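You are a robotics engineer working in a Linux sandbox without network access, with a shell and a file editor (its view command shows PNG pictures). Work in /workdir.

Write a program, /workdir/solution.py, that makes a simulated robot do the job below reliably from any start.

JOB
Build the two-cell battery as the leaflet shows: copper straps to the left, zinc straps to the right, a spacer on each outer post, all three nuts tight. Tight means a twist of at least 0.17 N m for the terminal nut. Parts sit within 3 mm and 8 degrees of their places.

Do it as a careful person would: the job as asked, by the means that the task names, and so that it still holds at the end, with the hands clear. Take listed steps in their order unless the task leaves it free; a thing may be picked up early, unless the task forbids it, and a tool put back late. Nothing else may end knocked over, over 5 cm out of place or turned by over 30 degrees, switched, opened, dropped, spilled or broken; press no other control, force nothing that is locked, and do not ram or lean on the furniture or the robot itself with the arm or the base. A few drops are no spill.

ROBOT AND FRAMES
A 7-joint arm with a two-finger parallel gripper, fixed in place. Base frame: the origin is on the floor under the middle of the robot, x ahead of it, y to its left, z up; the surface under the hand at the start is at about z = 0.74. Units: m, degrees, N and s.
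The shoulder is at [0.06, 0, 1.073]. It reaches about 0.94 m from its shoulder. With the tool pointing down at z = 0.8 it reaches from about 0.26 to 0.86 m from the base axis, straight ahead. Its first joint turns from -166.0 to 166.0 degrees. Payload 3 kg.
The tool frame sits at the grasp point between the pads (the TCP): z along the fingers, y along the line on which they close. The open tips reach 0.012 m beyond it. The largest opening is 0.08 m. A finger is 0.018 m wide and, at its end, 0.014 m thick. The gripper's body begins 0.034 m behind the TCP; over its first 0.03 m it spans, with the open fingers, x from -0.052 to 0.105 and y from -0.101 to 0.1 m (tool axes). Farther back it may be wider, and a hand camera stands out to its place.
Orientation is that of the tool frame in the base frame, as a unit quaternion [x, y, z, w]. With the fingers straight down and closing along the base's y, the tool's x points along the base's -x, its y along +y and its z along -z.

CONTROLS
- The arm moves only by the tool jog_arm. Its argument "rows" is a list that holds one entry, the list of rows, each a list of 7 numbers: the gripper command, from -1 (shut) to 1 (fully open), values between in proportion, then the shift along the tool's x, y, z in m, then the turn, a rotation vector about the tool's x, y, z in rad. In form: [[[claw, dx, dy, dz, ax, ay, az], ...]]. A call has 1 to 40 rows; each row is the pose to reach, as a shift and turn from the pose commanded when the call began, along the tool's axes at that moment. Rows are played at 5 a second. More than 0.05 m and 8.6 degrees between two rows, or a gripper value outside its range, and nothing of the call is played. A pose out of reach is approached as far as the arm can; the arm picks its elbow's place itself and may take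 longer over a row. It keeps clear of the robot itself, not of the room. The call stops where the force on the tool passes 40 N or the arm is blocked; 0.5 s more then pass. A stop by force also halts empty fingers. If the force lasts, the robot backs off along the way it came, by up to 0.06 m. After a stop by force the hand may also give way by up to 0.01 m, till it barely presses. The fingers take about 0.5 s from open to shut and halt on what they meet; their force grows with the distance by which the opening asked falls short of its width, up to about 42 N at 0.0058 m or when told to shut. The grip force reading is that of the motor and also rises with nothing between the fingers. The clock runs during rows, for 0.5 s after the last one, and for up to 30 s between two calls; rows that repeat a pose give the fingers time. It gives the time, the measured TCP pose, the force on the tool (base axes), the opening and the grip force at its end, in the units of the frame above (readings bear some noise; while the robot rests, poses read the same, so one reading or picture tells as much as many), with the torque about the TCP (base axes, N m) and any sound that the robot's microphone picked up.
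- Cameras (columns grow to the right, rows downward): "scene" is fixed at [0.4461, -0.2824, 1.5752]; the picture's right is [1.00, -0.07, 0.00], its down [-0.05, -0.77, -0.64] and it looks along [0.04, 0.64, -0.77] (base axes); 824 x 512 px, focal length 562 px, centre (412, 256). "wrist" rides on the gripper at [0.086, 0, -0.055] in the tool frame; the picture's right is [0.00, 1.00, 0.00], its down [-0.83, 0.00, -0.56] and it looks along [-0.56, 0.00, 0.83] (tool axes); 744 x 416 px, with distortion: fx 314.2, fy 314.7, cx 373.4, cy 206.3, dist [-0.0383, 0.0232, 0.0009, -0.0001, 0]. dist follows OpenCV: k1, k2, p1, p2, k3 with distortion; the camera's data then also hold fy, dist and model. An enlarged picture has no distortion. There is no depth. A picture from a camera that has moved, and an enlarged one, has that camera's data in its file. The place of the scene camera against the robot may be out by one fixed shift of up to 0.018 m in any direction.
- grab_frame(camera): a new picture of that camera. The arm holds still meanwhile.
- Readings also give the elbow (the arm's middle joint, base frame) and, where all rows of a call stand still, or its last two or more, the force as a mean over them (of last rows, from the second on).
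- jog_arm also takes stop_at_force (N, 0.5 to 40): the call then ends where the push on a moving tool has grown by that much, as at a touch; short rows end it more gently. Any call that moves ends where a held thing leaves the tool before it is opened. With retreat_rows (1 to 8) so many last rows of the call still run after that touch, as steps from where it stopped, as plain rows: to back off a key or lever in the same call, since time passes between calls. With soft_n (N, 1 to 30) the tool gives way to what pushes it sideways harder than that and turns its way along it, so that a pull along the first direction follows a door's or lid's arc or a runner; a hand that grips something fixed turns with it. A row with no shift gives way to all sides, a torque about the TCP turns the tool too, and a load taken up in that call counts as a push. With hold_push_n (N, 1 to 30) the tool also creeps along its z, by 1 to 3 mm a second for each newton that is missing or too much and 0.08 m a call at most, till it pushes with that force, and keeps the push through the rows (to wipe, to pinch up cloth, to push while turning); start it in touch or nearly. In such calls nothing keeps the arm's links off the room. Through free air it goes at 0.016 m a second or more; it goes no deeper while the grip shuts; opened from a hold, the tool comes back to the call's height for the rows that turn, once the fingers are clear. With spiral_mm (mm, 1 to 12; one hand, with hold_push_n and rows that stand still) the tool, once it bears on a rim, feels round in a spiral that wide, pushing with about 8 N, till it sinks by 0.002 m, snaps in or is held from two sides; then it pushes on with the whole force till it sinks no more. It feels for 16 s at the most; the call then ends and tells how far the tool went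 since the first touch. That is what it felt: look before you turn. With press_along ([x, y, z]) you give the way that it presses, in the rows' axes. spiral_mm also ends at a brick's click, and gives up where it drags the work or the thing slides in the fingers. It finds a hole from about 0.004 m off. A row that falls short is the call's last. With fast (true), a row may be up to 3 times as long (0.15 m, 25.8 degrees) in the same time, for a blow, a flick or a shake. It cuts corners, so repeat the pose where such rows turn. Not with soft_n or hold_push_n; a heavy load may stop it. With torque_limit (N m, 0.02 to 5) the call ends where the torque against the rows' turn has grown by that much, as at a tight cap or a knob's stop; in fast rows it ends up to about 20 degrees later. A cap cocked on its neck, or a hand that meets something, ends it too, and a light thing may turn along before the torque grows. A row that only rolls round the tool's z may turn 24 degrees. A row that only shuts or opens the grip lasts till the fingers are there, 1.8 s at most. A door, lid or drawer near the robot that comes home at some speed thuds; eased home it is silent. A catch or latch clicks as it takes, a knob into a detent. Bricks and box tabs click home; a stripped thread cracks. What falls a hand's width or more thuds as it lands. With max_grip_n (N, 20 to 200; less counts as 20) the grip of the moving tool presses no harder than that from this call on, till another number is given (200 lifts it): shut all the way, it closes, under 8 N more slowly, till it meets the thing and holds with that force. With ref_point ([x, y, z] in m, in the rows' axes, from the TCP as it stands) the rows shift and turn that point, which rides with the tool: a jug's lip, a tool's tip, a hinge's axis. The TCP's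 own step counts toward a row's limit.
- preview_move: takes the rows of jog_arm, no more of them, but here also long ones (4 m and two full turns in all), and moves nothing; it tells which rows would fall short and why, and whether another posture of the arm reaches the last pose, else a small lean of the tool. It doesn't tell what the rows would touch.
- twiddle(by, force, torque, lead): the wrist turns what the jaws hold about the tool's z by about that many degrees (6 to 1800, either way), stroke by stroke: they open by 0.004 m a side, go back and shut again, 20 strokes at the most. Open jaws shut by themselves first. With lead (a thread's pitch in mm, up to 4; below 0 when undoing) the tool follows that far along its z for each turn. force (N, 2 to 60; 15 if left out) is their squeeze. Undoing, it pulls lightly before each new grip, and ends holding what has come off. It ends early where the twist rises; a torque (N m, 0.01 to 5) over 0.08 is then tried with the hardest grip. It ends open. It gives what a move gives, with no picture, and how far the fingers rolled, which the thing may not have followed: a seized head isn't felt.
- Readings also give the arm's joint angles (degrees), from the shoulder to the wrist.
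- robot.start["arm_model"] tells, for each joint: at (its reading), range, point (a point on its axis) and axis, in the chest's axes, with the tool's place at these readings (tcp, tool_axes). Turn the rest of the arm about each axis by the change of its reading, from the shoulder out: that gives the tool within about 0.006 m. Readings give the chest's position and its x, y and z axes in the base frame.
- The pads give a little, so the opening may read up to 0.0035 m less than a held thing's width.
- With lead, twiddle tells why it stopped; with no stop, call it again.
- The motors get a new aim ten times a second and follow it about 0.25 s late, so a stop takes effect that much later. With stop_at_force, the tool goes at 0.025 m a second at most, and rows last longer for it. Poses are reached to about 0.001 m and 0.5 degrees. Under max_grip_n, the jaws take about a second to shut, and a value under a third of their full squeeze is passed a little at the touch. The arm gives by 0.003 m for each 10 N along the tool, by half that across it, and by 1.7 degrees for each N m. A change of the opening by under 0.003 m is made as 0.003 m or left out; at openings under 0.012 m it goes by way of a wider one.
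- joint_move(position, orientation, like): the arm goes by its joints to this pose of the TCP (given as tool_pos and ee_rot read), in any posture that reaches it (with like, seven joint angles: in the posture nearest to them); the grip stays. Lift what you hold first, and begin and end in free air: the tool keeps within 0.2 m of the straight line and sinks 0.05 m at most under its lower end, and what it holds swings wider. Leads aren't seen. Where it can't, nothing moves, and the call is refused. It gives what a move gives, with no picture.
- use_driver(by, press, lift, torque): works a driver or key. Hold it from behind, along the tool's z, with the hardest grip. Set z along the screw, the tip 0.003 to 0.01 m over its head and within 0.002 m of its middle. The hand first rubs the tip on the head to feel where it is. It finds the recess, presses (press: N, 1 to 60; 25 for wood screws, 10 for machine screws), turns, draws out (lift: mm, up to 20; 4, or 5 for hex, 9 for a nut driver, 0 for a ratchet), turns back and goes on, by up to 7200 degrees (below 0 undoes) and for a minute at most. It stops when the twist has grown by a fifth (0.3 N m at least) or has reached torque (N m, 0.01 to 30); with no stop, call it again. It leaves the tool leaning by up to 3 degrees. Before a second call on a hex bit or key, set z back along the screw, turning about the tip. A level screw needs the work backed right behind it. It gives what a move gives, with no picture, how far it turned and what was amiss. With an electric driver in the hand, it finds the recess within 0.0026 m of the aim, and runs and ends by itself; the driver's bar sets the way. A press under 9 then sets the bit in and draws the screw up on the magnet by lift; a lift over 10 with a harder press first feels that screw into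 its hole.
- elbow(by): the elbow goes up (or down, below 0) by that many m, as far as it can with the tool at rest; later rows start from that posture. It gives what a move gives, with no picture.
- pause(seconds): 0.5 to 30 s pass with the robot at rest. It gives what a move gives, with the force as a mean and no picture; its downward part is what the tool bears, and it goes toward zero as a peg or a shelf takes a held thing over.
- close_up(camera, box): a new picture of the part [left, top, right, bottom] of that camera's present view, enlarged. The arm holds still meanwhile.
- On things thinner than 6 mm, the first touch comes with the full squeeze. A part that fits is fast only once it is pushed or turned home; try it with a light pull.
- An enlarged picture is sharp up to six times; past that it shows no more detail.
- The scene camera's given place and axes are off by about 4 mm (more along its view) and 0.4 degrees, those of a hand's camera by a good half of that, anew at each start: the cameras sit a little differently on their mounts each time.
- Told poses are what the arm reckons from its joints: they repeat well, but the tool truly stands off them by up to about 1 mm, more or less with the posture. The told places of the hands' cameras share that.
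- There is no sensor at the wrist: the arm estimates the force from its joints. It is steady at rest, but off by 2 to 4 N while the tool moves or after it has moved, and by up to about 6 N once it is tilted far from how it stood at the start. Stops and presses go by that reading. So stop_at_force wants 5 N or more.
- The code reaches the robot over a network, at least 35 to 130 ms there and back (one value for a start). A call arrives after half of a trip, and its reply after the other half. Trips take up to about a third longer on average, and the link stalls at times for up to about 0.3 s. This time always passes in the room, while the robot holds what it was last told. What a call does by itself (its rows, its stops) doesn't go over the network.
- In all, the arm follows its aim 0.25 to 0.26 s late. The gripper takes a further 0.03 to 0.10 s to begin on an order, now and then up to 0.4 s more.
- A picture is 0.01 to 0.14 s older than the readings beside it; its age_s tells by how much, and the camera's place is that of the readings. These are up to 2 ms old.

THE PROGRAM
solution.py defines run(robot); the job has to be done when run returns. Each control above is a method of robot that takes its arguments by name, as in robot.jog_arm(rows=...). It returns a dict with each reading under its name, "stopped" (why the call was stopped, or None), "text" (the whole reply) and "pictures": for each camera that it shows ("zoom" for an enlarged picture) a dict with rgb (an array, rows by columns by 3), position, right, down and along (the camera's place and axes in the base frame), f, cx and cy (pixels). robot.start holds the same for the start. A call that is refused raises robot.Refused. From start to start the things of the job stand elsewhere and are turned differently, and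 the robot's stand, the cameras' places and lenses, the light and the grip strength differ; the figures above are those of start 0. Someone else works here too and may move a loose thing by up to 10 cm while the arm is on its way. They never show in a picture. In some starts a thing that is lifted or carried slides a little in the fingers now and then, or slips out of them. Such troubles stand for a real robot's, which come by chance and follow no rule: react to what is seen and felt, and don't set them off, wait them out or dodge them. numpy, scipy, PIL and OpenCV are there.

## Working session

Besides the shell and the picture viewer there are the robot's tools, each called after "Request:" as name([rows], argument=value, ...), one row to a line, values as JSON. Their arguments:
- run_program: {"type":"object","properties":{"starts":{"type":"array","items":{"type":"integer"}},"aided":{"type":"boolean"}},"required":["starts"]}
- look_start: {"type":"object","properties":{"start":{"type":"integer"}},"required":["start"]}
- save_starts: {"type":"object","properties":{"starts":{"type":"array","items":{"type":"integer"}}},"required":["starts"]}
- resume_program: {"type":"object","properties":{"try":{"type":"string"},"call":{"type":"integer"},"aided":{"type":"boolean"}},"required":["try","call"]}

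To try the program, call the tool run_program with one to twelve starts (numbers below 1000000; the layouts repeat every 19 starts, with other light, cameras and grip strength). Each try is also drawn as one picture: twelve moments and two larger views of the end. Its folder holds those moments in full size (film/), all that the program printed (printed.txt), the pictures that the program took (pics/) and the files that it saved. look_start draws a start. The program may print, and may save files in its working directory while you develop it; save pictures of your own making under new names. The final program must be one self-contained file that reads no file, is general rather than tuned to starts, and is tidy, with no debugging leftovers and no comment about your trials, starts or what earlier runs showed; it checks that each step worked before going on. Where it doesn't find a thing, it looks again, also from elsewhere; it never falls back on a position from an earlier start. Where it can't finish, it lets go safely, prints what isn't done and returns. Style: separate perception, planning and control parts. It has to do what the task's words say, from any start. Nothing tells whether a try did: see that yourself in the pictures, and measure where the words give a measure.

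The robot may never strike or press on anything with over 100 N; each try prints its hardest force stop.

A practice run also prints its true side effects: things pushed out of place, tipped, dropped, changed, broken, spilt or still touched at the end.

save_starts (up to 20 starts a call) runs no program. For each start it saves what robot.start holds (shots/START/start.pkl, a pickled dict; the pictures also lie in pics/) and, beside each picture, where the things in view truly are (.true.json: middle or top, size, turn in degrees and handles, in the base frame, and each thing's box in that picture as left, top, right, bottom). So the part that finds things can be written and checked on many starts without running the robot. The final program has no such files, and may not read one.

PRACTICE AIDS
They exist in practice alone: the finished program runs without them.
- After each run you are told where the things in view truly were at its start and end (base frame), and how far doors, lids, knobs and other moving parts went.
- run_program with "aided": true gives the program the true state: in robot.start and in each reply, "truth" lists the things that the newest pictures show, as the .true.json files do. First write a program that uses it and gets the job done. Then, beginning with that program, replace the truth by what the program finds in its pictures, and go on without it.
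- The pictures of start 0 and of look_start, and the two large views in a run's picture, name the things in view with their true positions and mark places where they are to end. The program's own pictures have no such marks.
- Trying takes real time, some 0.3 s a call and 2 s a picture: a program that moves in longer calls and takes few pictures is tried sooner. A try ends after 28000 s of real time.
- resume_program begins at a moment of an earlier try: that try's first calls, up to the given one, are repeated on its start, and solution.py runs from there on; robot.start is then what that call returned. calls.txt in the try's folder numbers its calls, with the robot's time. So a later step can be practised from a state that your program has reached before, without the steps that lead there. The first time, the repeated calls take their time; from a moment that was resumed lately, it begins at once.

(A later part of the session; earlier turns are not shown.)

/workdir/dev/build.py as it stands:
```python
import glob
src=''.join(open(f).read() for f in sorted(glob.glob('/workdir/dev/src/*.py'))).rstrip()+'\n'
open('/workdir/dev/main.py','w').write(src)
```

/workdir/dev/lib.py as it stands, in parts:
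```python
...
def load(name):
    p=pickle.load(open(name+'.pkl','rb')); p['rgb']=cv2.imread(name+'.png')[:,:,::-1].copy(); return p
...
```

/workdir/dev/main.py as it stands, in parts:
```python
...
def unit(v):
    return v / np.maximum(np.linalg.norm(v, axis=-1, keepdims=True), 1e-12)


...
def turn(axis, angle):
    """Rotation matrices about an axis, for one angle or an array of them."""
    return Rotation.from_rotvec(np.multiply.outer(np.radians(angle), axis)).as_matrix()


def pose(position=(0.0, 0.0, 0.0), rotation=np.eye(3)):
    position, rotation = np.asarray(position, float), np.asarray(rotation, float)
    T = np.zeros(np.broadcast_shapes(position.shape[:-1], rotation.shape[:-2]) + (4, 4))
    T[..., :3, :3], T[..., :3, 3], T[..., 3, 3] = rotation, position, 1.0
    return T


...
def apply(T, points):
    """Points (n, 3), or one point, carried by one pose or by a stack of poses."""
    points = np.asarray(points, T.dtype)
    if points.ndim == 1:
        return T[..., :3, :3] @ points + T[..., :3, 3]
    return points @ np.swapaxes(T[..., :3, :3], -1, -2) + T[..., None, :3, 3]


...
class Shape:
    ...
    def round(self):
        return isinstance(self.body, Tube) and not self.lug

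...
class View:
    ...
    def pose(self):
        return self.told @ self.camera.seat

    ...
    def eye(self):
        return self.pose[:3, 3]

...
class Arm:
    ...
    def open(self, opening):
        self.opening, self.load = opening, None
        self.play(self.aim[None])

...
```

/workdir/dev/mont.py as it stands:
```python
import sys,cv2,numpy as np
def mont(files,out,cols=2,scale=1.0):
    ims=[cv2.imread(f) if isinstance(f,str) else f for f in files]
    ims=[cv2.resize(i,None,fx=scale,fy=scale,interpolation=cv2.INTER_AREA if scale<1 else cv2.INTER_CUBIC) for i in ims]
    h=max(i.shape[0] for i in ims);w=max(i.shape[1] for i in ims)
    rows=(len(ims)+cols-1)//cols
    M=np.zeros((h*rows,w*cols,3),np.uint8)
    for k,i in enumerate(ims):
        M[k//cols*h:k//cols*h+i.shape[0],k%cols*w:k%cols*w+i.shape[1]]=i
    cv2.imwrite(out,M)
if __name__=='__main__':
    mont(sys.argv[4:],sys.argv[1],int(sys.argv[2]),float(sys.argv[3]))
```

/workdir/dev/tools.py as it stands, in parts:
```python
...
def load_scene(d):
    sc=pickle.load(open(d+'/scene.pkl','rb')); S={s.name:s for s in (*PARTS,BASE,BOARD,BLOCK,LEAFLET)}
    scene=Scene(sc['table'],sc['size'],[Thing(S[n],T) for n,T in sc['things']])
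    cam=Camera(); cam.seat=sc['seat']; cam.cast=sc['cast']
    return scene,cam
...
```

```bash
cd /workdir; ls runs/025_start113; cat runs/025_start113/log.txt | cut -c1-330 | tail -50; cat /tmp/nom.py; cat dev/cover.py
```

```text
calls.txt
film
film.png
fits.pkl
log.txt
pics
printed.txt
scene.pkl
solution.py
v000.pkl
v000.png
v001.pkl
v001.png
v002.pkl
v002.png
v003.pkl
v003.png
v004.pkl
v004.png
v005.pkl
v005.png
v006.pkl
v006.png
v007.pkl
v007.png
v008.pkl
v008.png
v009.pkl
v009.png
v010.pkl
v010.png
v011.pkl
v011.png
v012.pkl
v012.png
#10 look v004 f=311
#11 jog n=11  t=18 p=[0.6209, 0.4335, 1.0107] F=[-0.3, 1.2, 0.7] M=-0.06 g=0 w=0.0800 j=[35, 35, 3, 76, -3, 74, -6]  
#12 look v005 f=311
#13 jog n=11  t=21 p=[0.7736, 0.2362, 0.9949] F=[0.2, 0.4, 0.7] M=0.05 g=0 w=0.0800 j=[17, 40, 1, 72, 1, 65, -27]  
#14 look v006 f=311
  search base  q0.77 s3.3 [0.6   0.417 0.739] l0  | q0.75 s3.3 [0.6   0.417 0.739] l0  | q0.48 s3.2 [0.671 0.346 0.739] l0 
#15 jog n=17  t=31 p=[0.6001, 0.4164, 0.9685] F=[0.9, -0.5, -0.6] M=0.03 g=0 w=0.0800 j=[48, 29, -12, 93, 7, 58, 81]  
#16 look v007 f=311
#17 jog n=16  t=35 p=[0.6005, 0.4167, 0.9688] F=[-0.2, 1.6, -0.4] M=0.11 g=0 w=0.0800 j=[36, 29, 2, 93, -1, 58, 0]  
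#18 look v008 f=311
#19 jog n=16  t=39 p=[0.5993, 0.4172, 0.9688] F=[0.9, 1.3, 0.0] M=0.05 g=0 w=0.0800 j=[26, 30, 14, 93, -8, 58, -80]  
#20 look v009 f=311
  search rod block  q0.77 s3.4 [0.732 0.167 0.74 ] l0 TRUTH d=[1.6 0.7 0.3] tilt 0 | q0.76 s3.5 [0.732 0.167 0.74 ] l0 TRUTH d=[1.8 0.9 0.3] tilt 0
  search parts board  q0.70 s3.8 [0.501 0.33  0.74 ] l0 TRUTH d=[0.9 0.6 0.3] tilt 0 | q0.62 s3.8 [0.501 0.329 0.74 ] l0 TRUTH d=[1.3 0.2 0.2] tilt 0
  search copper sleeve  q0.79 s3.4 [0.549 0.595 0.74 ] l0 TRUTH d=[0.4 0.3 -0.1] tilt 0 dyaw -0.7 | q0.77 s3.4 [0.412 0.685 0.739] l0 TRUTH d=[1.1 1.1 -0.8] tilt 0 dyaw -0.5
  search porous pot  q0.82 s3.4 [0.914 0.311 0.741] l0 TRUTH d=[1.6 0.7 0.9] tilt 0 | q0.87 s2.2 [0.624 0.13  0.741] l0 TRUTH d=[1.2 1.1 0.9] tilt 0
  search zinc rod  q0.71 s2.4 [0.697 0.159 0.745] l0 TRUTH d=[2.2 0.6 0.6] tilt 0 dyaw 0.3 | q0.68 s3.2 [0.725 0.202 0.745] l0 TRUTH d=[1.7 0.8 0.7] tilt 0 dyaw 0.0
  search nut  q0.84 s3.4 [0.468 0.266 0.74 ] l0 TRUTH d=[1.2 0.4 -0.3] tilt 0 | q0.84 s3.4 [0.468 0.266 0.74 ] l0 TRUTH d=[1.2 0.4 -0.3] tilt 0 | q0.80 s3.4 [0.519 0.396 0.74 ] l0 TRUTH d=[0.8 0.1 -0.5] tilt 0 | q0.80 s3.4 [0.519 0.396 0.74 ] l0 TRUTH d=[0.9 0.1 -0.5] tilt 0 | q0.79 s3.2 [0.519 0.396 0.739] l0 TRUTH d=[0.6 0.1 -
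  search spacer  q0.83 s4.0 [0.537 0.294 0.756] l0 TRUTH d=[1.0 0.5 0.1] tilt 0 | q0.81 s4.0 [0.574 0.26  0.756] l0 TRUTH d=[1.5 0.1 0.2] tilt 0 | q0.83 s4.0 [0.537 0.294 0.756] l0 TRUTH d=[1.0 0.5 0.1] tilt 0 | q0.67 s1.0 [0.64  0.325 0.748] l18 TRUTH d=[68.0 65.0 -8.5] tilt 0 | q0.66 s1.0 [0.64  0.325 0.748] l12 TRUTH d=[68.3 
  search jar  q0.77 s3.0 [0.321 0.432 0.739] l0 TRUTH d=[1.7 -0.2 -0.6] tilt 0 | q0.73 s3.6 [0.371 0.328 0.74 ] l0 TRUTH d=[1.7 -0.2 -0.5] tilt 0
== right porous pot direct cost 11.0 depth 0.0077 off 0.0044 tilt 45/45 roll -5/12 r 0.90 at [0.914 0.311 0.741]  [real 85 cpu 38 s 384 MB]
#21 jog n=26  t=74 p=[0.8714, 0.2995, 0.8651] F=[5.5, 3.5, 1.9] M=-0.17 g=0 w=0.0800 j=[27, 63, -10, 70, 7, 3, 4]  
#22 look v010 f=570
  locate porous pot q0.72 s1.00 moved [-0.6 0.4 -0.4] rot [0.  0.1 0. ] lean 0.1 TRUTH d=[1.1 1.1 0.5] tilt 0
  locate porous pot q0.84 s0.85 moved [-0.3 -0.1 0.6] rot [0.4 1.4 0. ] lean 178.6 TRUTH d=[0.8 1.0 1.1] tilt 0
#23 jog n=3  t=76 p=[0.8714, 0.2994, 0.8653] F=[5.5, 3.5, 1.9] M=-0.16 g=0 w=0.0440 j=[27, 63, -10, 70, 7, 3, 4]  
#24 jog n=14 {'stop_at_force': 8.0} t=79 p=[0.9093, 0.3092, 0.8268] F=[4.3, 1.9, 2.0] M=-0.14 g=0 w=0.0440 j=[25, 81, -10, 40, 6, 14, 7]  {'the forearm leant on something, up to 7 N': ''}
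#25 jog n=1 {'max_grip_n': 22.0} t=81 p=[0.9096, 0.3094, 0.8279] F=[4.1, 3.6, 0.9] M=-0.31 g=20 w=0.0325 j=[25, 81, -11, 40, 6, 14, 7]  {'the forearm leant on something, up to 12 N': ''}
#26 jog n=22  t=86 p=[0.6323, 0.3791, 0.9663] F=[5.1, 1.4, 0.6] M=0.12 g=20 w=0.0325 j=[4, 26, 30, 124, 1, -10, -20]  {'the forearm leant on something, up to 10 N': ''}
#27 look v011 f=407
  locate_held porous pot q0.89 s0.68 moved [0.2 -0.2 0.0] rot [ 0.3  0.1 -0.5] lean 0.3 TRUTH d=[0.7 1.6 0.9] tilt 0
#28 jog n=2  t=87 p=[0.6328, 0.3788, 0.9658] F=[4.8, 1.2, 0.6] M=0.05 g=19 w=0.0325 j=[3, 27, 31, 123, 0, -10, -20]  
#29 jog n=2  t=88 p=[0.6327, 0.379, 0.9659] F=[4.7, 1.3, 0.6] M=0.06 g=20 w=0.0325 j=[3, 27, 31, 123, 0, -10, -20]  
#30 jog n=28 {'stop_at_force': 8.0} t=94 p=[0.6316, 0.3784, 0.8416] F=[5.4, 2.4, -0.1] M=0.24 g=19 w=0.0325 j=[10, 43, 24, 119, -1, -22, -23]  
#31 jog n=2  t=95 p=[0.6328, 0.3796, 0.8415] F=[5.3, 1.9, -0.6] M=0.23 g=20 w=0.0325 j=[10, 44, 24, 119, -1, -22, -23]  
#32 jog n=2  t=96 p=[0.633, 0.3785, 0.8412] F=[5.2, 3.0, -1.2] M=0.04 g=19 w=0.0325 j=[10, 44, 24, 119, -1, -22, -23]  
#33 jog n=6 {'stop_at_force': 8.0} t=98 p=[0.6321, 0.3787, 0.8399] F=[5.1, 2.4, 2.9] M=0.24 g=20 w=0.0325 j=[10, 44, 24, 119, -1, -22, -23]  
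#34 jog n=1  t=99 p=[0.6321, 0.3785, 0.8385] F=[5.8, 2.6, -0.4] M=0.20 g=0 w=0.0445 j=[10, 44, 24, 119, -1, -22, -23]  
#35 jog n=10 {'stop_at_force': 8.0} t=102 p=[0.6168, 0.3636, 0.8599] F=[4.9, 3.0, 0.6] M=-0.15 g=0 w=0.0445 j=[5, 40, 28, 125, 2, -23, -27]  
#36 jog n=4  t=103 p=[0.6044, 0.3507, 0.8773] F=[5.7, 3.3, 0.2] M=0.02 g=0 w=0.0800 j=[2, 36, 30, 129, 1, -23, -26]  
#37 look v012 f=570
  locate porous pot q0.65 s1.00 moved [-1.0 -0.6 0.4] rot [ 0.1 -0.   0. ] lean 0.1 TRUTH d=[-0.1 0.6 0.5] tilt 0
  locate porous pot q0.73 s0.85 moved [-0.1 -0.1 0.7] rot [0.4 1.5 0. ] lean 178.5 TRUTH d=[-0.2 0.6 1.1] tilt 0
  SITS right porous pot [-1.1 0.4 0.4] lean 0.1 yaw 0.0
  SITS right porous pot [-1.1 0.4 0.4] lean 0.1 yaw 0.0
#38 jog n=1  t=104 p=[0.6046, 0.3507, 0.8772] F=[5.6, 3.4, 0.1] M=0.02 g=0 w=0.0800 j=[2, 36, 30, 129, 1, -23, -26]  
#39 jog n=10 {'stop_at_force': 8.0} t=107 p=[0.59, 0.3362, 0.8985] F=[4.3, 1.2, 1.5] M=0.10 g=0 w=0.0800 j=[-2, 31, 34, 134, -1, -23, -24]  
#40 jog n=7  t=109 p=[0.5895, 0.3355, 0.9906] F=[5.3, 1.4, 0.0] M=0.13 g=0 w=0.0800 j=[-17, 19, 48, 136, -5, -11, -17]  
!! The battery is built and its three nuts are tight.
END real 155 cpu 39 s 384 MB
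"""Offline: nominal plans and routes for all saved scenes."""
import sys; sys.path.insert(0,'/workdir/dev')
from cover import *
seen=set()
for d in sorted(glob.glob('/workdir/runs/0[12]*_start*'),reverse=True):
    L=int(d.split('start')[-1])%19
    if L in seen or not glob.glob(d+'/scene.pkl') or L%2!=int(sys.argv[1]): continue
    seen.add(L); scene,_=load_scene(d); base=scene.all(BASE)[0]; base.settled=True; out=[]
    if len(scene.things)<17: seen.discard(L); continue
    tool=pose(apply(scene.table,(.2,0,1.0)),hand_rotation(azimuth(apply(scene.table,(.2,0,1.0)))))
    for seat in leaflet_steps():
        for _ in range(4):
            t=plan_step(seat,base.pose,scene) or plan_step(seat,base.pose,scene,True)
            if t is None: out.append(seat.name+':NONE'); break
            a=t.part.pose@t.grip; b=shifted(t.target,UP*(CARRY_Z-apply(t.target,t.part.shape.hull)[:,2].min()))@t.grip
            if route(tool,backed_off(a),scene) is None: out.append('NOROUTE1')
            scene.take(t.part)
            if route(a,b,scene,apply(invert(t.grip),t.part.shape.hull)) is None: out.append('NOROUTE2')
            scene.things.append(Thing(t.part.shape,shifted(t.target,-seat.early*UP*(t.seat is seat)),t.seat is seat)); tool=backed_off(t.target@t.grip)
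            out.append('%s%.1f'%('' if t.seat else '*'+t.part.shape.name[:3],t.cost))
            if t.seat: break
    print('L%d'%L,' '.join(out),flush=True)
"""Offline: random fallen poses, planned to the seat with perfect execution."""
import sys; sys.path.insert(0,'/workdir/dev')
from tools import *
import copy,collections
cv2.setNumThreads(1)
DIRS=[d for d in sorted(glob.glob('/workdir/runs/01[0347]_*')) if glob.glob(d+'/scene.pkl')]
def stage(d,index):
    scene,_=load_scene(d); base=scene.all(BASE)[0]; base.settled=True; seats=leaflet_steps()
    for seat in seats[:index]:
        c=[t for t in scene.all(seat.shape) if not t.settled]
        if not c: return None
        t=min(c,key=lambda t:span(t.pose[:3,3],SHOULDER))
        if t.shape is ROD: scene.sockets.append(t.pose)
        t.pose=base.pose@seat.pose; t.settled=True
    c=[t for t in scene.all(seats[index].shape) if not t.settled]
    if not c: return None
    for t in c[1:]: t.settled=True
    return scene,base,seats[index],c[0]
def fall(scene,part,rng):
    sh=part.shape; g=Ground(scene,[part]); p0=part.pose[:3,3].copy()
    if sh is ROD: scene.sockets.append(part.pose.copy())
    depth,half=scene.table_size/[1,2]
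    def ok(T):
        c=apply(invert(scene.table),apply(T,sh.middle))
        P=apply(T,sh.skin[::3]); h=g.height(P); h=np.where(h>1.5,TABLE_Z,h)
        return .01<c[0]<depth-.01 and abs(c[1])<half-.01 and (P[:,2]-h).min()>-.0015
    for _ in range(300):
        u=rng.random()
        st=lying_stances(sh)[rng.integers(2)]
        if sh is NUT and u<.6 or sh is JAR and u<.15: st=turn(EY,180.)
        if sh is SPACER: st=np.eye(3)
        spot=np.r_[p0[:2]+rng.normal(size=2)*.05,TABLE_Z]
        if sh in(NUT,SPACER): spot[2]=min(g.height(spot),TABLE_Z+.013)
        T=resting_on(spot,sh,st[None])[rng.integers(24)]
        if not ok(T): continue
        if sh.round and abs(lean(T)-90)<5 and rng.random()<.6:
            d=np.cross(UP,T[:3,2])*rng.choice([-1,1])
            for k in range(60):
                if not ok(shifted(T,d*.002)): break
                T=shifted(T,d*.002)
            c=apply(invert(scene.table),apply(T,sh.middle))
            if not(.013<c[0]<depth-.013 and abs(c[1])<half-.013): continue
        part.pose=T; return True
def solve(scene,base,seat):
    out=[]
    for k in range(10):
        t=plan_step(seat,base.pose,scene) or plan_step(seat,base.pose,scene,True)
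        if t is None:
            part=scene.loose(seat.shape)[0]; st=plan_push(part,scene)
            if st is None or out.count('push')>=4: return out+['NONE'],False
            out.append('push'); d=unit((st[1]-st[0])[:3,3])
            part.pose=shifted(part.pose,d*PUSH); continue
        out.append('%s%s%.0f>%.0f(%.0f)'%('' if t.part.shape is seat.shape else t.part.shape.name+' ','S' if t.seat else 'p',lean(t.part.pose),lean(t.target),t.cost))
        g=Ground(scene,[t.part]); a=t.part.pose@t.grip; b=shifted(t.target,UP*(CARRY_Z-apply(t.target,t.part.shape.hull)[:,2].min()))@t.grip
        home=pose(apply(scene.table,(.2,0,1.0)),hand_rotation(azimuth(apply(scene.table,(.2,0,1.0)))))
        if route(home,backed_off(a),scene) is None: return out+['NOROUTE1'],False
        if route(a,b,replace(scene,things=[x for x in scene.things if x is not t.part]),apply(invert(t.grip),t.part.shape.hull)) is None: return out+['NOROUTE2'],False
        if t.seat: return out,True
        t.part.pose=upright(t.target,np.zeros(3)) if lean(t.target)<20 else t.target
    return out+['LOOP'],False
def case(index,seed):
    rng=np.random.default_rng(seed*100+index)
    while True:
        d=DIRS[rng.integers(len(DIRS))]; s=stage(d,index)
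        if s and fall(s[0],s[3],rng): return d,*s
if __name__=='__main__':
    n=int(sys.argv[1])
    for index in map(int,sys.argv[2:]):
        good=0
        for seed in range(n):
            d,scene,base,seat,part=case(index,seed); t0=time.time()
            at=apply(invert(scene.table),apply(part.pose,part.shape.middle))
            out,ok=solve(scene,base,seat); good+=ok
            print(index,seed,d[-7:],seat.name,at[:2].round(2),' '.join(out),'%.0fs'%(time.time()-t0),flush=True)
        print('==',seat.name,good,'/',n)
```

```bash
cd /workdir; cat dev/src/20_shapes.py; python -c "
import pickle
s=pickle.load(open('shots/0/start.pkl','rb'))
print(s['arm_model'])"
```

```text
# ======================================================================================
# The shapes of the kit
# ======================================================================================

def slab(start, ray, low, high):
    """The stretch of each ray that lies between two bounds."""
    ray = np.where(np.abs(ray) < 1e-9, 1e-9, ray)
    a, b = (low - start) / ray, (high - start) / ray
    return np.minimum(a, b), np.maximum(a, b)


def shared(*stretches):
    """The length that stretches of rays have in common, from just past their start."""
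    begins, ends = zip(*stretches)
    return np.maximum(np.min(ends, axis=0) - np.maximum(np.max(begins, axis=0), 3e-4), 0.0)


@dataclass
class Tube:
    """Upright tube, or a solid cylinder if it has no bore. A floor closes the bore.

    Bevel and sink are the chamfers of its outer and inner rims.
    """
    material: str
    radius: float
    low: float
    high: float
    bore: float = 0.0
    floor: float = 0.0
    x: float = 0.0
    bevel: float = 0.0
    sink: float = 0.0

    @property
    def middle(self):
        return np.array([self.x, 0.0, (self.low + self.high) / 2])

    def distance(self, p):
        """Signed distance to the outer hull."""
        side = np.hypot(p[..., 0] - self.x, p[..., 1]) - self.radius
        end = np.maximum(self.low - p[..., 2], p[..., 2] - self.high)
        outside = np.hypot(np.maximum(side, 0), np.maximum(end, 0))
        return outside + np.minimum(np.maximum(side, end), 0)

    def blocks(self, start, ray):
        """Which rays of sight run through the wall."""
        if self.material == "glass":
            return np.zeros(len(start), bool)
        flat, way = start[:, :2] - [self.x, 0.0], ray[:, :2]
        speed = (way ** 2).sum(axis=1) + 1e-12
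        nearest = -(flat * way).sum(axis=1) / speed
        gap = ((flat + way * nearest[:, None]) ** 2).sum(axis=1)
        outer, inner = (np.sqrt(np.maximum(r * r - gap, 0.0) / speed)
                        for r in (self.radius, self.bore))
        cut = max(self.bevel, self.sink)
        solid = slab(start[:, 2], ray[:, 2], self.low + cut, self.high - cut)
        hollow = slab(start[:, 2], ray[:, 2], self.low + max(cut, self.floor), self.high - cut)
        return (shared(solid, (nearest - outer, nearest + outer))
                - shared(hollow, (nearest - inner, nearest + inner))) > 3e-4

    def ring(self, radius, z, count):
        out = heading(np.arange(count) * 360.0 / count)
        return out * radius + [self.x, 0.0, z], out

    def edges(self, step):
        """Rows of point, tangent and the normals of the two faces that meet there."""
        corners = []
        for z, up in ((self.high, 1), (self.low, -1)):
            rims = [(self.radius, self.bevel, 1)]
            if self.bore and (up > 0 or not self.floor):
                rims.append((self.bore, self.sink, -1))
            for radius, cut, side in rims:
                if cut:
                    corners.append((radius - side * cut, z, (0, up), (side, up)))
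                    corners.append((radius, z - up * cut, (side, up), (side, 0)))
                else:
                    corners.append((radius, z, (0, up), (side, 0)))
        rows = []
        for radius, z, *normals in corners:
            p, out = self.ring(radius, z, max(10, int(6.3 * (radius + 0.006) / step)))
            faces = [unit(side * out + up * UP) for side, up in normals]
            rows.append(np.stack([p, np.cross(UP, out), *faces], axis=1))
        return np.concatenate(rows)

    def outline(self, eye, step):
        """The two lines along which the side is seen edge-on, for one eye or many."""
        to_eye = (eye - [self.x, 0.0, 0.0]) * [1, 1, 0]
        far = np.maximum(np.linalg.norm(to_eye, axis=-1, keepdims=True), 1e-6)
        c = np.minimum(self.radius / far, 1.0)
        toward, across = to_eye / far * c, np.cross(UP, to_eye / far) * np.sqrt(1 - c * c)
        count = int((self.high - self.low) / step)
        z = self.low + (self.high - self.low) * (np.arange(count) + 0.5) / max(count, 1)
        axis = np.outer(z, UP) + [self.x, 0.0, 0.0]
        return np.concatenate([axis + self.radius * (toward + s * across)[..., None, :]
                               for s in (1, -1)], axis=-2)

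    def core(self, step):
        """A few points inside the wall."""
        levels = np.clip(round((self.high - self.low) / step), 1, 5)
        heights = self.low + (self.high - self.low) * (np.arange(levels) + 0.5) / levels
        return np.concatenate([self.ring((self.radius + self.bore) / 2, z, 5)[0] for z in heights])

    def hull(self, step):
        rings = [(self.radius, z) for z in steps(self.low, self.high, step)]
        rings += itertools.product(steps(0.0, self.radius, step)[:-1], (self.low, self.high))
        return np.concatenate([self.ring(r, z, 1 + int(6.3 * r / step))[0] for r, z in rings])


@dataclass
class Box:
    material: str
    low: tuple
    high: tuple

    @property
    def middle(self):
        return np.add(self.low, self.high) / 2

    def distance(self, p):
        q = np.maximum(np.subtract(self.low, p), np.subtract(p, self.high))
        return np.linalg.norm(np.maximum(q, 0), axis=-1) + np.minimum(q.max(axis=-1), 0)

    def blocks(self, start, ray):
        begins, ends = slab(start, ray, np.array(self.low), np.array(self.high))
        return shared(*zip(begins.T, ends.T)) > 3e-4

    def edges(self, step):
        rows, axes = [], np.eye(3)
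        for a, sb, sc in itertools.product(range(3), (-1, 1), (-1, 1)):
            b, c = (a + 1) % 3, (a + 2) % 3
            count = int((self.high[a] - self.low[a]) / step)
            for k in range(count):
                p = np.where(sb * axes[b] + sc * axes[c] > 0, self.high, self.low)
                p[a] += (self.high[a] - self.low[a]) * (k + 0.5) / count
                rows.append([p, axes[a], sb * axes[b], sc * axes[c]])
        return np.array(rows).reshape(-1, 4, 3)

    def outline(self, eye, step):
        return np.zeros(eye.shape[:-1] + (0, 3))

    def core(self, step):
        size = np.subtract(self.high, self.low)
        counts = np.clip(np.round(size / min(step, size.max() / 4)), 1, 4)
        return self.low + size * grid(*[(np.arange(n) + 0.5) / n for n in counts])

    def hull(self, step):
        p = grid(*[steps(a, b, step) for a, b in zip(self.low, self.high)])
        return p[self.distance(p) > -1e-6]


@dataclass(eq=False)
class Shape:
    """A rigid thing: origin under its axis, z up, x toward its strap if it has one.

    The first piece is the body. Fine edges are sampled at the given step. Mark is the
    index of the piece whose colour is the easiest to spot.
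    """
    name: str
    pieces: list
    step: float
    lug: Tube = None
    mark: int = 0

    @property
    def body(self):
        return self.pieces[0]

    @property
    def middle(self):
        return self.body.middle

    @cached_property
    def hull(self):
        return np.concatenate([piece.hull(4 * self.step) for piece in self.pieces])

    @cached_property
    def skin(self):
        return np.concatenate([piece.hull(0.0025) for piece in self.pieces]).astype(np.float32)

    @cached_property
    def size(self):
        return np.linalg.norm(self.hull - self.middle, axis=1).max()

    @cached_property
    def fine_edges(self):
        return self.edges(self.step)

    @cached_property
    def coarse_edges(self):
        return self.edges(4 * self.step)

    @cached_property
    def cores(self):
        """For each material, points that lie within it."""
        materials = dict.fromkeys(piece.material for piece in self.pieces)
        return {m: np.concatenate([p.core(12 * self.step) for p in self.pieces if p.material == m])
                for m in materials}

    @property
    def round(self):
        return isinstance(self.body, Tube) and not self.lug

    def edges(self, step):
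        """The edges of all pieces, but for those that are buried in another piece."""
        rows = []
        for piece in self.pieces:
            edges = piece.edges(step)
            beside = edges[:, 0] + 3e-4 * (edges[:, 2] + edges[:, 3])
            gaps = [other.distance(beside) for other in self.pieces if other is not piece]
            rows.append(edges[np.min(gaps + [np.ones(len(edges))], axis=0) > 0])
        return np.concatenate(rows)

    def blocks(self, start, ray):
        return np.any([piece.blocks(start, ray) for piece in self.pieces], axis=0)

    def distance(self, p):
        return np.min([piece.distance(p) for piece in self.pieces], axis=0)


def lug_at(top):
    return Tube("brass", 0.009, top - 0.004, top, bore=0.00347, sink=0.0007, x=STRAP_REACH)


TABLE_Z = 0.74
POST_PITCH, STRAP_REACH = 0.100, 0.050
THREAD, THREAD_LEAD = 0.006, 0.001
BASE_TOP, SEAT_TOP, FLANGE_TOP, STUD_TOP = 0.012, 0.0226, 0.102, 0.121

SLEEVE_LUG, ROD_LUG = lug_at(0.090), lug_at(0.090)
JAR = Shape("jar", [Tube("glass", 0.0294, 0.0, 0.058, bore=0.0275, floor=0.004)], 0.002)
SLEEVE = Shape("copper sleeve", [
    Tube("copper", 0.0245, 0.0, 0.070, bore=0.0237),
    Box("copper", (0.0227, -0.006, 0.070), (0.0243, 0.006, 0.0888)),
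    Box("copper", (0.0227, -0.006, 0.0872), (0.0420, 0.006, 0.0888)),
    SLEEVE_LUG], 0.0015, lug=SLEEVE_LUG)
POT = Shape("porous pot", [Tube("clay", 0.017, 0.0, 0.082, bore=0.0139, floor=0.004)], 0.0015)
ROD = Shape("zinc rod", [
    Tube("steel", 0.007, 0.0, 0.105, bevel=0.001),
    Box("steel", (0.006, -0.005, 0.087), (0.042, 0.005, 0.089)),
    ROD_LUG], 0.0012, lug=ROD_LUG, mark=2)
SPACER = Shape("spacer", [Tube("steel", 0.01005, 0.0, 0.004, bore=0.00347, sink=0.0007)], 0.0008)
NUT = Shape("nut", [
    Tube("brass", 0.01156, 0.004, 0.014, bore=0.0033, bevel=0.001),
    Tube("brass", 0.008, 0.0, 0.004, bore=0.0033)], 0.0008)

PARTS = (JAR, SLEEVE, POT, ROD, SPACER, NUT)

POST_PIECES = [Tube("brass", 0.010, FLANGE_TOP - 0.005, FLANGE_TOP),
               Tube("brass", 0.003, FLANGE_TOP, STUD_TOP, bevel=0.001),
               Tube("black", 0.009, BASE_TOP, FLANGE_TOP - 0.005)]
POST = Shape("post", POST_PIECES, 0.0008)
BASE = Shape("base", [
    Box("dark wood", (-0.1446, -0.0496, 0.0), (0.1446, 0.0496, BASE_TOP)),
    Box("red", (-0.118, -0.045, BASE_TOP), (-0.082, -0.027, BASE_TOP + 0.0002)),
    *[Tube("black", 0.036, BASE_TOP, SEAT_TOP, bore=0.032, x=x) for x in (-0.05, 0.05)],
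    *[Tube(t.material, t.radius, t.low, t.high, x=x * POST_PITCH, bevel=t.bevel)
      for t in POST_PIECES for x in (-1, 0, 1)]], 0.002)
BOARD = Shape("parts board", [
    Box("wood", (-0.125, -0.024, 0.0), (0.125, 0.024, 0.008)),
    *[Box("pedestal", (x - 0.005, -0.020, 0.008), (x + 0.005, 0.020, 0.016))
      for x in (0.05, 0.10)]], 0.003)
BLOCK = Shape("rod block", [Box("wood", (-0.05, -0.05, 0.0), (0.05, 0.05, 0.04))], 0.003)
SOCKET_FLOOR = 0.005
LEAFLET = Shape("leaflet", [Box("print", (0.0, -0.21, 0.0), (0.001, 0.21, 0.326))], 0.005)
LEAFLET_LEAN = 35.6


{'at': [42.1, -24.43, 0.86, 141.83, 0.31, 62.55, 42.63], 'range': [[-164.0, 164.0], [-99.0, 99.0], [-164.0, 164.0], [6.0, 174.0], [-164.0, 164.0], [-33.0, 179.0], [-209.0, 119.0]], 'point': [[0.06, 0.0, 0.0], [0.06, 0.0, 0.0], [-0.037, -0.0876, 0.2877], [0.0179, -0.0364, 0.3218], [0.296, 0.221, 0.2184], [0.296, 0.221, 0.2184], [0.3608, 0.2807, 0.1114]], 'axis': [[0.0, 0.0, 1.0], [-0.6704, 0.742, 0.0], [-0.3069, -0.2773, 0.9105], [-0.6805, 0.7328, -0.0062], [0.6525, 0.6021, -0.4602], [-0.6787, 0.7345, -0.0014], [0.0016, -0.0005, -1.0]], 'slides': [False, False, False, False, False, False, False], 'tcp': [0.361, 0.2806, 0.0114], 'tool_axes': [[-1.0, -0.0019, -0.0016], [-0.0019, 1.0, -0.0005], [0.0016, -0.0005, -1.0]]}
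```

```bash
cd /workdir; cat > /tmp/fk.py <<'E'
import sys; sys.path.insert(0,'/workdir/dev')
from tools import *
am=pickle.load(open('/workdir/shots/0/start.pkl','rb'))['arm_model']
def fk(q):
    Ts=[];T=np.eye(4)
    for a,p,ax,qq in zip(am['at'],am['point'],am['axis'],q):
        R=turn(unit(np.array(ax)),qq-a); p=np.array(p)
        T=T@pose(p-R@p,R); Ts.append(T)
    c=np.array([0,0,1.073])
    pts=[apply(T,np.array(p,float))+c for T,p in zip(Ts,am['point'])]
    axes=[T[:3,:3]@np.array(a) for T,a in zip(Ts,am['axis'])]
    return pts,axes,apply(Ts[-1],np.array(am['tcp']))+c
if __name__=='__main__':
    pts,axes,tcp=fk([25,81,-10,40,6,14,7])
    for p,a in zip(pts,axes): print(p.round(3),a.round(2))
    print(tcp)
    scene,_=load_scene('/workdir/runs/025_start113')
    W=pts[5]; f=axes[4]; y=axes[5]; x=np.cross(y,f)
    for t in scene.things:
        P=apply(t.pose,t.shape.skin)-W
        L=np.c_[P@f,P@y,P@x]
        m=(L[:,0]>-.4)&(L[:,0]<.12)&(np.abs(L[:,1])<.16)
        if m.any():
            d=np.hypot(L[m,2],np.maximum(np.abs(L[m,1]-.04)-.04,0)); k=d.argmin()
            print(t.shape.name,t.pose[:3,3].round(3),'nearest',d[k].round(3),L[m][k].round(3))
E
python /tmp/fk.py; cat dev/tools.py
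```

```text
[0.06  0.    1.073] [0. 0. 1.]
[0.06  0.    1.073] [-0.42  0.91 -0.  ]
[0.343 0.132 1.122] [0.9  0.42 0.16]
[0.36  0.124 1.042] [-0.39  0.9  -0.17]
[0.71  0.252 0.918] [ 0.82  0.26 -0.51]
[0.71  0.252 0.918] [-0.35  0.93 -0.08]
[0.84  0.299 0.906] [ 0.69  0.19 -0.7 ]
[0.9092 0.3187 0.8361]
base [0.601 0.416 0.74 ] nearest 0.049 [0.022 0.103 0.043]
rod block [0.732 0.167 0.74 ] nearest 0.116 [ 0.089 -0.033  0.111]
parts board [0.501 0.33  0.74 ] nearest 0.188 [-0.012  0.073  0.188]
porous pot [0.624 0.13  0.741] nearest 0.157 [-0.045 -0.064  0.143]
zinc rod [0.697 0.159 0.745] nearest 0.111 [ 0.001 -0.07   0.085]
zinc rod [0.725 0.202 0.745] nearest 0.074 [ 0.037 -0.041  0.061]
nut [0.468 0.266 0.74 ] nearest 0.243 [-0.103  0.11   0.241]
spacer [0.537 0.294 0.756] nearest 0.201 [-0.043  0.111  0.199]
spacer [0.574 0.26  0.756] nearest 0.19 [-0.022  0.069  0.19 ]
import sys,pickle,cv2,numpy as np,glob,time
sys.path.insert(0,'/workdir/dev')
import build
import main as M
from main import *
from mont import mont
np.set_printoptions(precision=4,suppress=True,linewidth=160)
def fingers_of(T,w):
    out=[]
    for s in(1,-1):
        for lo,hi in(((-.0095,0,-.008),(.0095,.0145,.0125)),):
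            out.append(apply(T,grid([lo[0],hi[0]],s*(w/2+np.array([lo[1],hi[1]])),[lo[2],hi[2]])))
        out.append(apply(T,np.r_[grid([-.0105,.0105],s*(w/2+np.array([.005,.017])),[-.004]),grid([-.012,.012],s*(w/2+np.array([.008,.030])),[-.035])]))
    return out
def lv(name,cam):
    p=pickle.load(open(name+'.pkl','rb')); p['rgb']=cv2.imread(name+'.png')[:,:,::-1].copy()
    T=pose(p['tp'],p['tR']); v=View(p,cam,fingers_of(T,p['w'])); v.truth=p['truth']; v.tool=T; v.w=p['w']; return v
def draw(v,items,mask=True,gain=1.0):
    im=np.clip(v.rgb[:,:,::-1]*gain,0,255).astype(np.uint8).copy()
    if mask:
        cs,_=cv2.findContours(np.isfinite(v.cover).astype(np.uint8),0,1); cv2.drawContours(im,cs,-1,(255,0,255),1)
    for shape,T in items:
        P,t,_=visible_edges(shape,T,v,())
        for u,w in v.project(P)[0]: cv2.circle(im,(int(round(u)),int(round(w))),0 if v.f<400 else 1,(0,255,0),-1)
    return im
NAMES={'battery jar':JAR,'copper sleeve':SLEEVE,'porous pot':POT,'zinc rod':ROD,'spacer washer':SPACER,'terminal nut':NUT,'parts board':BOARD,'rod block':BLOCK}
def true_pose(t):
    s=NAMES[t['name']]; c=np.array(t['centre']); y=t['yaw']; c[2]=t['foot_top_z'][0]
    if s is SLEEVE: c=c+.01725*heading(y); y+=180
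    if s is ROD: c=c-.026*heading(y)
    return s,pose(c,turn(UP,y))
BASES={1:(.492,.451,-45),14:(.494,.523,-45),9:(.564,.379,-45),7:(.344,-.458,-135)}
KEY={'jar':'battery jar','sleeve':'copper sleeve','pot':'porous pot','rod':'zinc rod','washer':'spacer washer','nut':'terminal nut'}
def centre_truth(v,name):
    return min((t for t in v.truth if t['name']==name),key=lambda t:np.linalg.norm(v.project(np.array(t['centre']))[0]-[v.width/2,v.height/2]))
def calibrated(s,pre='cal'):
    cam=Camera(); x,y,a=BASES[s]; B=pose([x,y,.74],turn(UP,a))
    vs=[lv(f'/workdir/runs/009_start{s}/{pre}{k}',cam) for k in range(3)]
    for _ in range(2): B=calibrate(cam,B,vs)
    return cam,B,vs
def load_scene(d):
    sc=pickle.load(open(d+'/scene.pkl','rb')); S={s.name:s for s in (*PARTS,BASE,BOARD,BLOCK,LEAFLET)}
    scene=Scene(sc['table'],sc['size'],[Thing(S[n],T) for n,T in sc['things']])
    cam=Camera(); cam.seat=sc['seat']; cam.cast=sc['cast']
    return scene,cam
def all_truth(d,n=10):
    tr={}
    for f in sorted(glob.glob(d+'/v*.pkl'))[:n]:
        for t in pickle.load(open(f,'rb'))['truth'] or []:
            tr[(t['name'],tuple(np.round(t['centre'],2)))]=t
    return list(tr.values())
SHAPES={s.name:s for s in (*PARTS,BASE,BOARD,BLOCK,LEAFLET,POST)}
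def rv(d,name):
    p=pickle.load(open(f'{d}/{name}.pkl','rb')); cam=Camera(); cam.seat=p['seat']; cam.cast=p['cast']
    p['rgb']=cv2.imread(f'{d}/{name}.png')[:,:,::-1].copy(); T=pose(p['tp'],p['tR'])
    corners=[grid(*zip(np.add(b.low,-.0007),np.add(b.high,.0007))) for b in fingers(p['w'],p['w'])]
    v=View(p,cam,[apply(T,c) for c in corners]); v.truth=p['truth']; v.tool=T; v.w=p['w']; v.name=name; return v
def fits_of(d,name):
    return [dict(kind=k,shape=SHAPES[s],guess=g,pose=T,q=q,seen=se,others=[(SHAPES[n],P) for n,P in o]) for k,s,vs,g,T,q,se,o in pickle.load(open(d+'/fits.pkl','rb')) if name in vs]
def overlay(v,items,scale=2,gain=1.0,size=(760,560)):
    k=min(size[0]/v.width,size[1]/v.height)
    im=cv2.resize(np.clip(v.rgb[:,:,::-1]*gain,0,255).astype(np.uint8),None,fx=k,fy=k,interpolation=cv2.INTER_CUBIC)
    for it,col in zip(items,[(0,255,0),(255,255,0),(0,0,255),(255,0,255)]*9):
        P,t,_=visible_edges(it[0],it[1],v,it[2] if len(it)>2 else ())
        for u,w in (v.project(P)[0]+.5)*k-.5: cv2.circle(im,(int(round(u)),int(round(w))),1,col,-1)
    cv2.putText(im,v.name,(5,18),0,.6,(255,255,255),1)
    out=np.zeros((size[1],size[0],3),np.uint8); out[:im.shape[0],:im.shape[1]]=im[:size[1],:size[0]]; return out
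def sheet(ims,cols=2,out='/tmp/m.png'):
    ims=ims+[np.zeros_like(ims[0])]*(-len(ims)%cols)
    cv2.imwrite(out,np.vstack([np.hstack(ims[k:k+cols]) for k in range(0,len(ims),cols)]))
```

```bash
cd /workdir; cat > /tmp/fk2.py <<'E'
import re,sys; sys.path.insert(0,'/tmp')
from fk import *
Q=[]
for f in glob.glob('/workdir/runs/0[12]*/log.txt'):
    Q+=[eval(m) for m in re.findall(r'j=(\[[-\d, ]+\])',open(f).read())]
Q=np.unique(np.array(Q),axis=0); print(len(Q))
out=[]
for q in Q[::3]:
    pts,axes,tcp=fk(q); z=axes[6]; W=pts[5]; y=axes[5]
    flange=tcp-.207*z
    back=SHOULDER-flange
    back=back+UP*0.25
    left=np.cross(UP,unit((flange-SHOULDER)*[1,1,0]))
    s=np.cross(z,back); 
    s2=unit(left-z*(left@z))
    ym=s2
    Wm=flange+.088*np.cross(z,ym)*np.sign(np.cross(z,ym)@(W-flange))
    out.append([180-np.degrees(np.arccos(z[2])),np.degrees(np.arccos(np.clip(ym@y,-1,1))),np.linalg.norm(Wm-W),W[2],(W+.13*y)[2],(Wm+.13*ym)[2],z@left,z@unit((flange-SHOULDER)*[1,1,0]),np.sign(np.cross(z,ym)@(W-flange)),axes[4][2],*q])
o=np.array(out)
low=o[np.minimum(o[:,3],o[:,4])<.96]
print(len(low))
for r in low[np.argsort(-low[:,1])][:25]: print(r.round(2))
print(np.percentile(low[:,1],[50,80,90,99]), np.unique(o[:,8]))
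E
python /tmp/fk2.py
```

```text
9041
64
[  45.52  149.01    0.05    0.97    0.95    0.94   -0.3     0.65    1.     -0.94   68.     31.     -1.    129.   -150.     27.    -10.  ]
[  51.54  122.76    0.08    0.99    0.95    0.93   -0.59    0.52    1.     -0.91   97.     29.    -12.    128.   -120.     32.    -22.  ]
[  52.33  113.75    0.1     0.96    0.92    0.87   -0.68    0.4     1.     -0.95   69.     32.     -2.    130.   -114.     42.    -23.  ]
[  51.09  106.46    0.11    0.99    0.95    0.89   -0.69    0.36    1.     -0.95   71.     24.      0.    137.   -110.     42.    -23.  ]
[  52.67  105.96    0.11    0.99    0.95    0.89   -0.71    0.35    1.     -0.95   72.     24.      0.    137.   -109.     44.    -25.  ]
[  37.68  104.64    0.11    0.94    0.87    1.04    0.36    0.49    1.     -0.74  -13.     54.     56.    138.   -146.     12.     73.  ]
[  41.66   99.33    0.11    0.97    0.93    0.89   -0.57    0.35    1.     -0.93   80.     31.     -8.    128.   -104.     28.     -4.  ]
[  45.53   97.62    0.12    0.96    0.94    0.84   -0.69    0.19    1.     -0.98   29.     25.     -7.    144.   -104.     39.    -10.  ]
[  41.54   94.6     0.12    1.      0.95    0.92   -0.58    0.33    1.     -0.92   82.     26.     -7.    132.   -101.     29.     -7.  ]
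[  45.85   91.52    0.12    0.98    0.96    0.86   -0.7     0.17    1.     -0.97   31.     21.     -6.    146.   -100.     40.    -12.  ]
[  37.41   91.34    0.12    0.97    0.92    0.9    -0.5     0.35    1.     -0.81    8.     44.     58.    148.   -125.     59.    -42.  ]
[  37.58   90.61    0.12    0.97    0.92    0.91   -0.5     0.35    1.     -0.8     7.     43.     60.    149.   -124.     59.    -42.  ]
[  30.34   81.23    0.11    0.95    1.01    0.94    0.31    0.4    -1.     -0.7   -40.     56.     57.    129.     62.    -24.   -116.  ]
[  30.34   81.23    0.11    0.95    1.01    0.94    0.31    0.4    -1.     -0.7   -41.     56.     57.    129.     62.    -24.   -116.  ]
[  51.88   72.93    0.1     0.88    0.81    0.93    0.58    0.54   -1.     -0.43  -88.     83.     58.    141.   -145.     16.   -122.  ]
[  28.18   70.48    0.1     0.96    1.01    0.95    0.31    0.35   -1.     -0.82  -33.     46.     48.    131.     60.    -14.   -106.  ]
[ 19.59  66.87   0.1    0.95   1.     0.95   0.19   0.28  -1.    -0.53   9.    68.   -66.   138.   115.    59.   -99.  ]
[  0.42  34.14   0.05   0.96   0.96   0.96   0.     0.01  -1.    -0.78 -34.    50.    41.   113.   -54.    38.   -17.  ]
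[  0.45  28.91   0.04   0.96   0.96   0.96  -0.     0.01  -1.    -0.71 -24.    56.    40.    99.   -50.    44.   -19.  ]
[ 12.79  27.61   0.04   0.94   0.92   0.93  -0.07   0.21  -1.    -0.97  73.    33.    -4.   133.   -32.     2.    48.  ]
[ 11.78  27.08   0.04   0.94   0.92   0.93  -0.06   0.19  -1.    -0.97  71.    33.    -2.   133.   -32.     3.    47.  ]
[ 32.    24.96   0.04   0.93   1.     0.97   0.48   0.23  -1.    -0.84 -38.    49.    41.   125.    12.     4.   -86.  ]
[ 43.89  24.14   0.04   0.94   0.97   0.93  -0.07   0.69  -1.    -0.65  36.    66.   -19.    68.    41.     6.   -20.  ]
[  0.85  23.72   0.04   0.96   0.96   0.96   0.    -0.01  -1.    -0.91  37.    37.    23.   125.   -34.    25.   -17.  ]
[ 29.24  21.45   0.03   0.95   0.93   0.95   0.01   0.49  -1.    -0.94  44.    36.    -3.   124.   -24.   -10.    20.  ]
[ 12.2528  81.2267  98.8167 132.469 ] [-1.  1.]/tmp/fk2.py:18: RuntimeWarning: invalid value encountered in arccos
  out.append([180-np.degrees(np.arccos(z[2])),np.degrees(np.arccos(np.clip(ym@y,-1,1))),np.linalg.norm(Wm-W),W[2],(W+.13*y)[2],(Wm+.13*ym)[2],z@left,z@unit((flange-SHOULDER)*[1,1,0]),np.sign(np.cross(z,ym)@(W-flange)),axes[4][2],*q])
```

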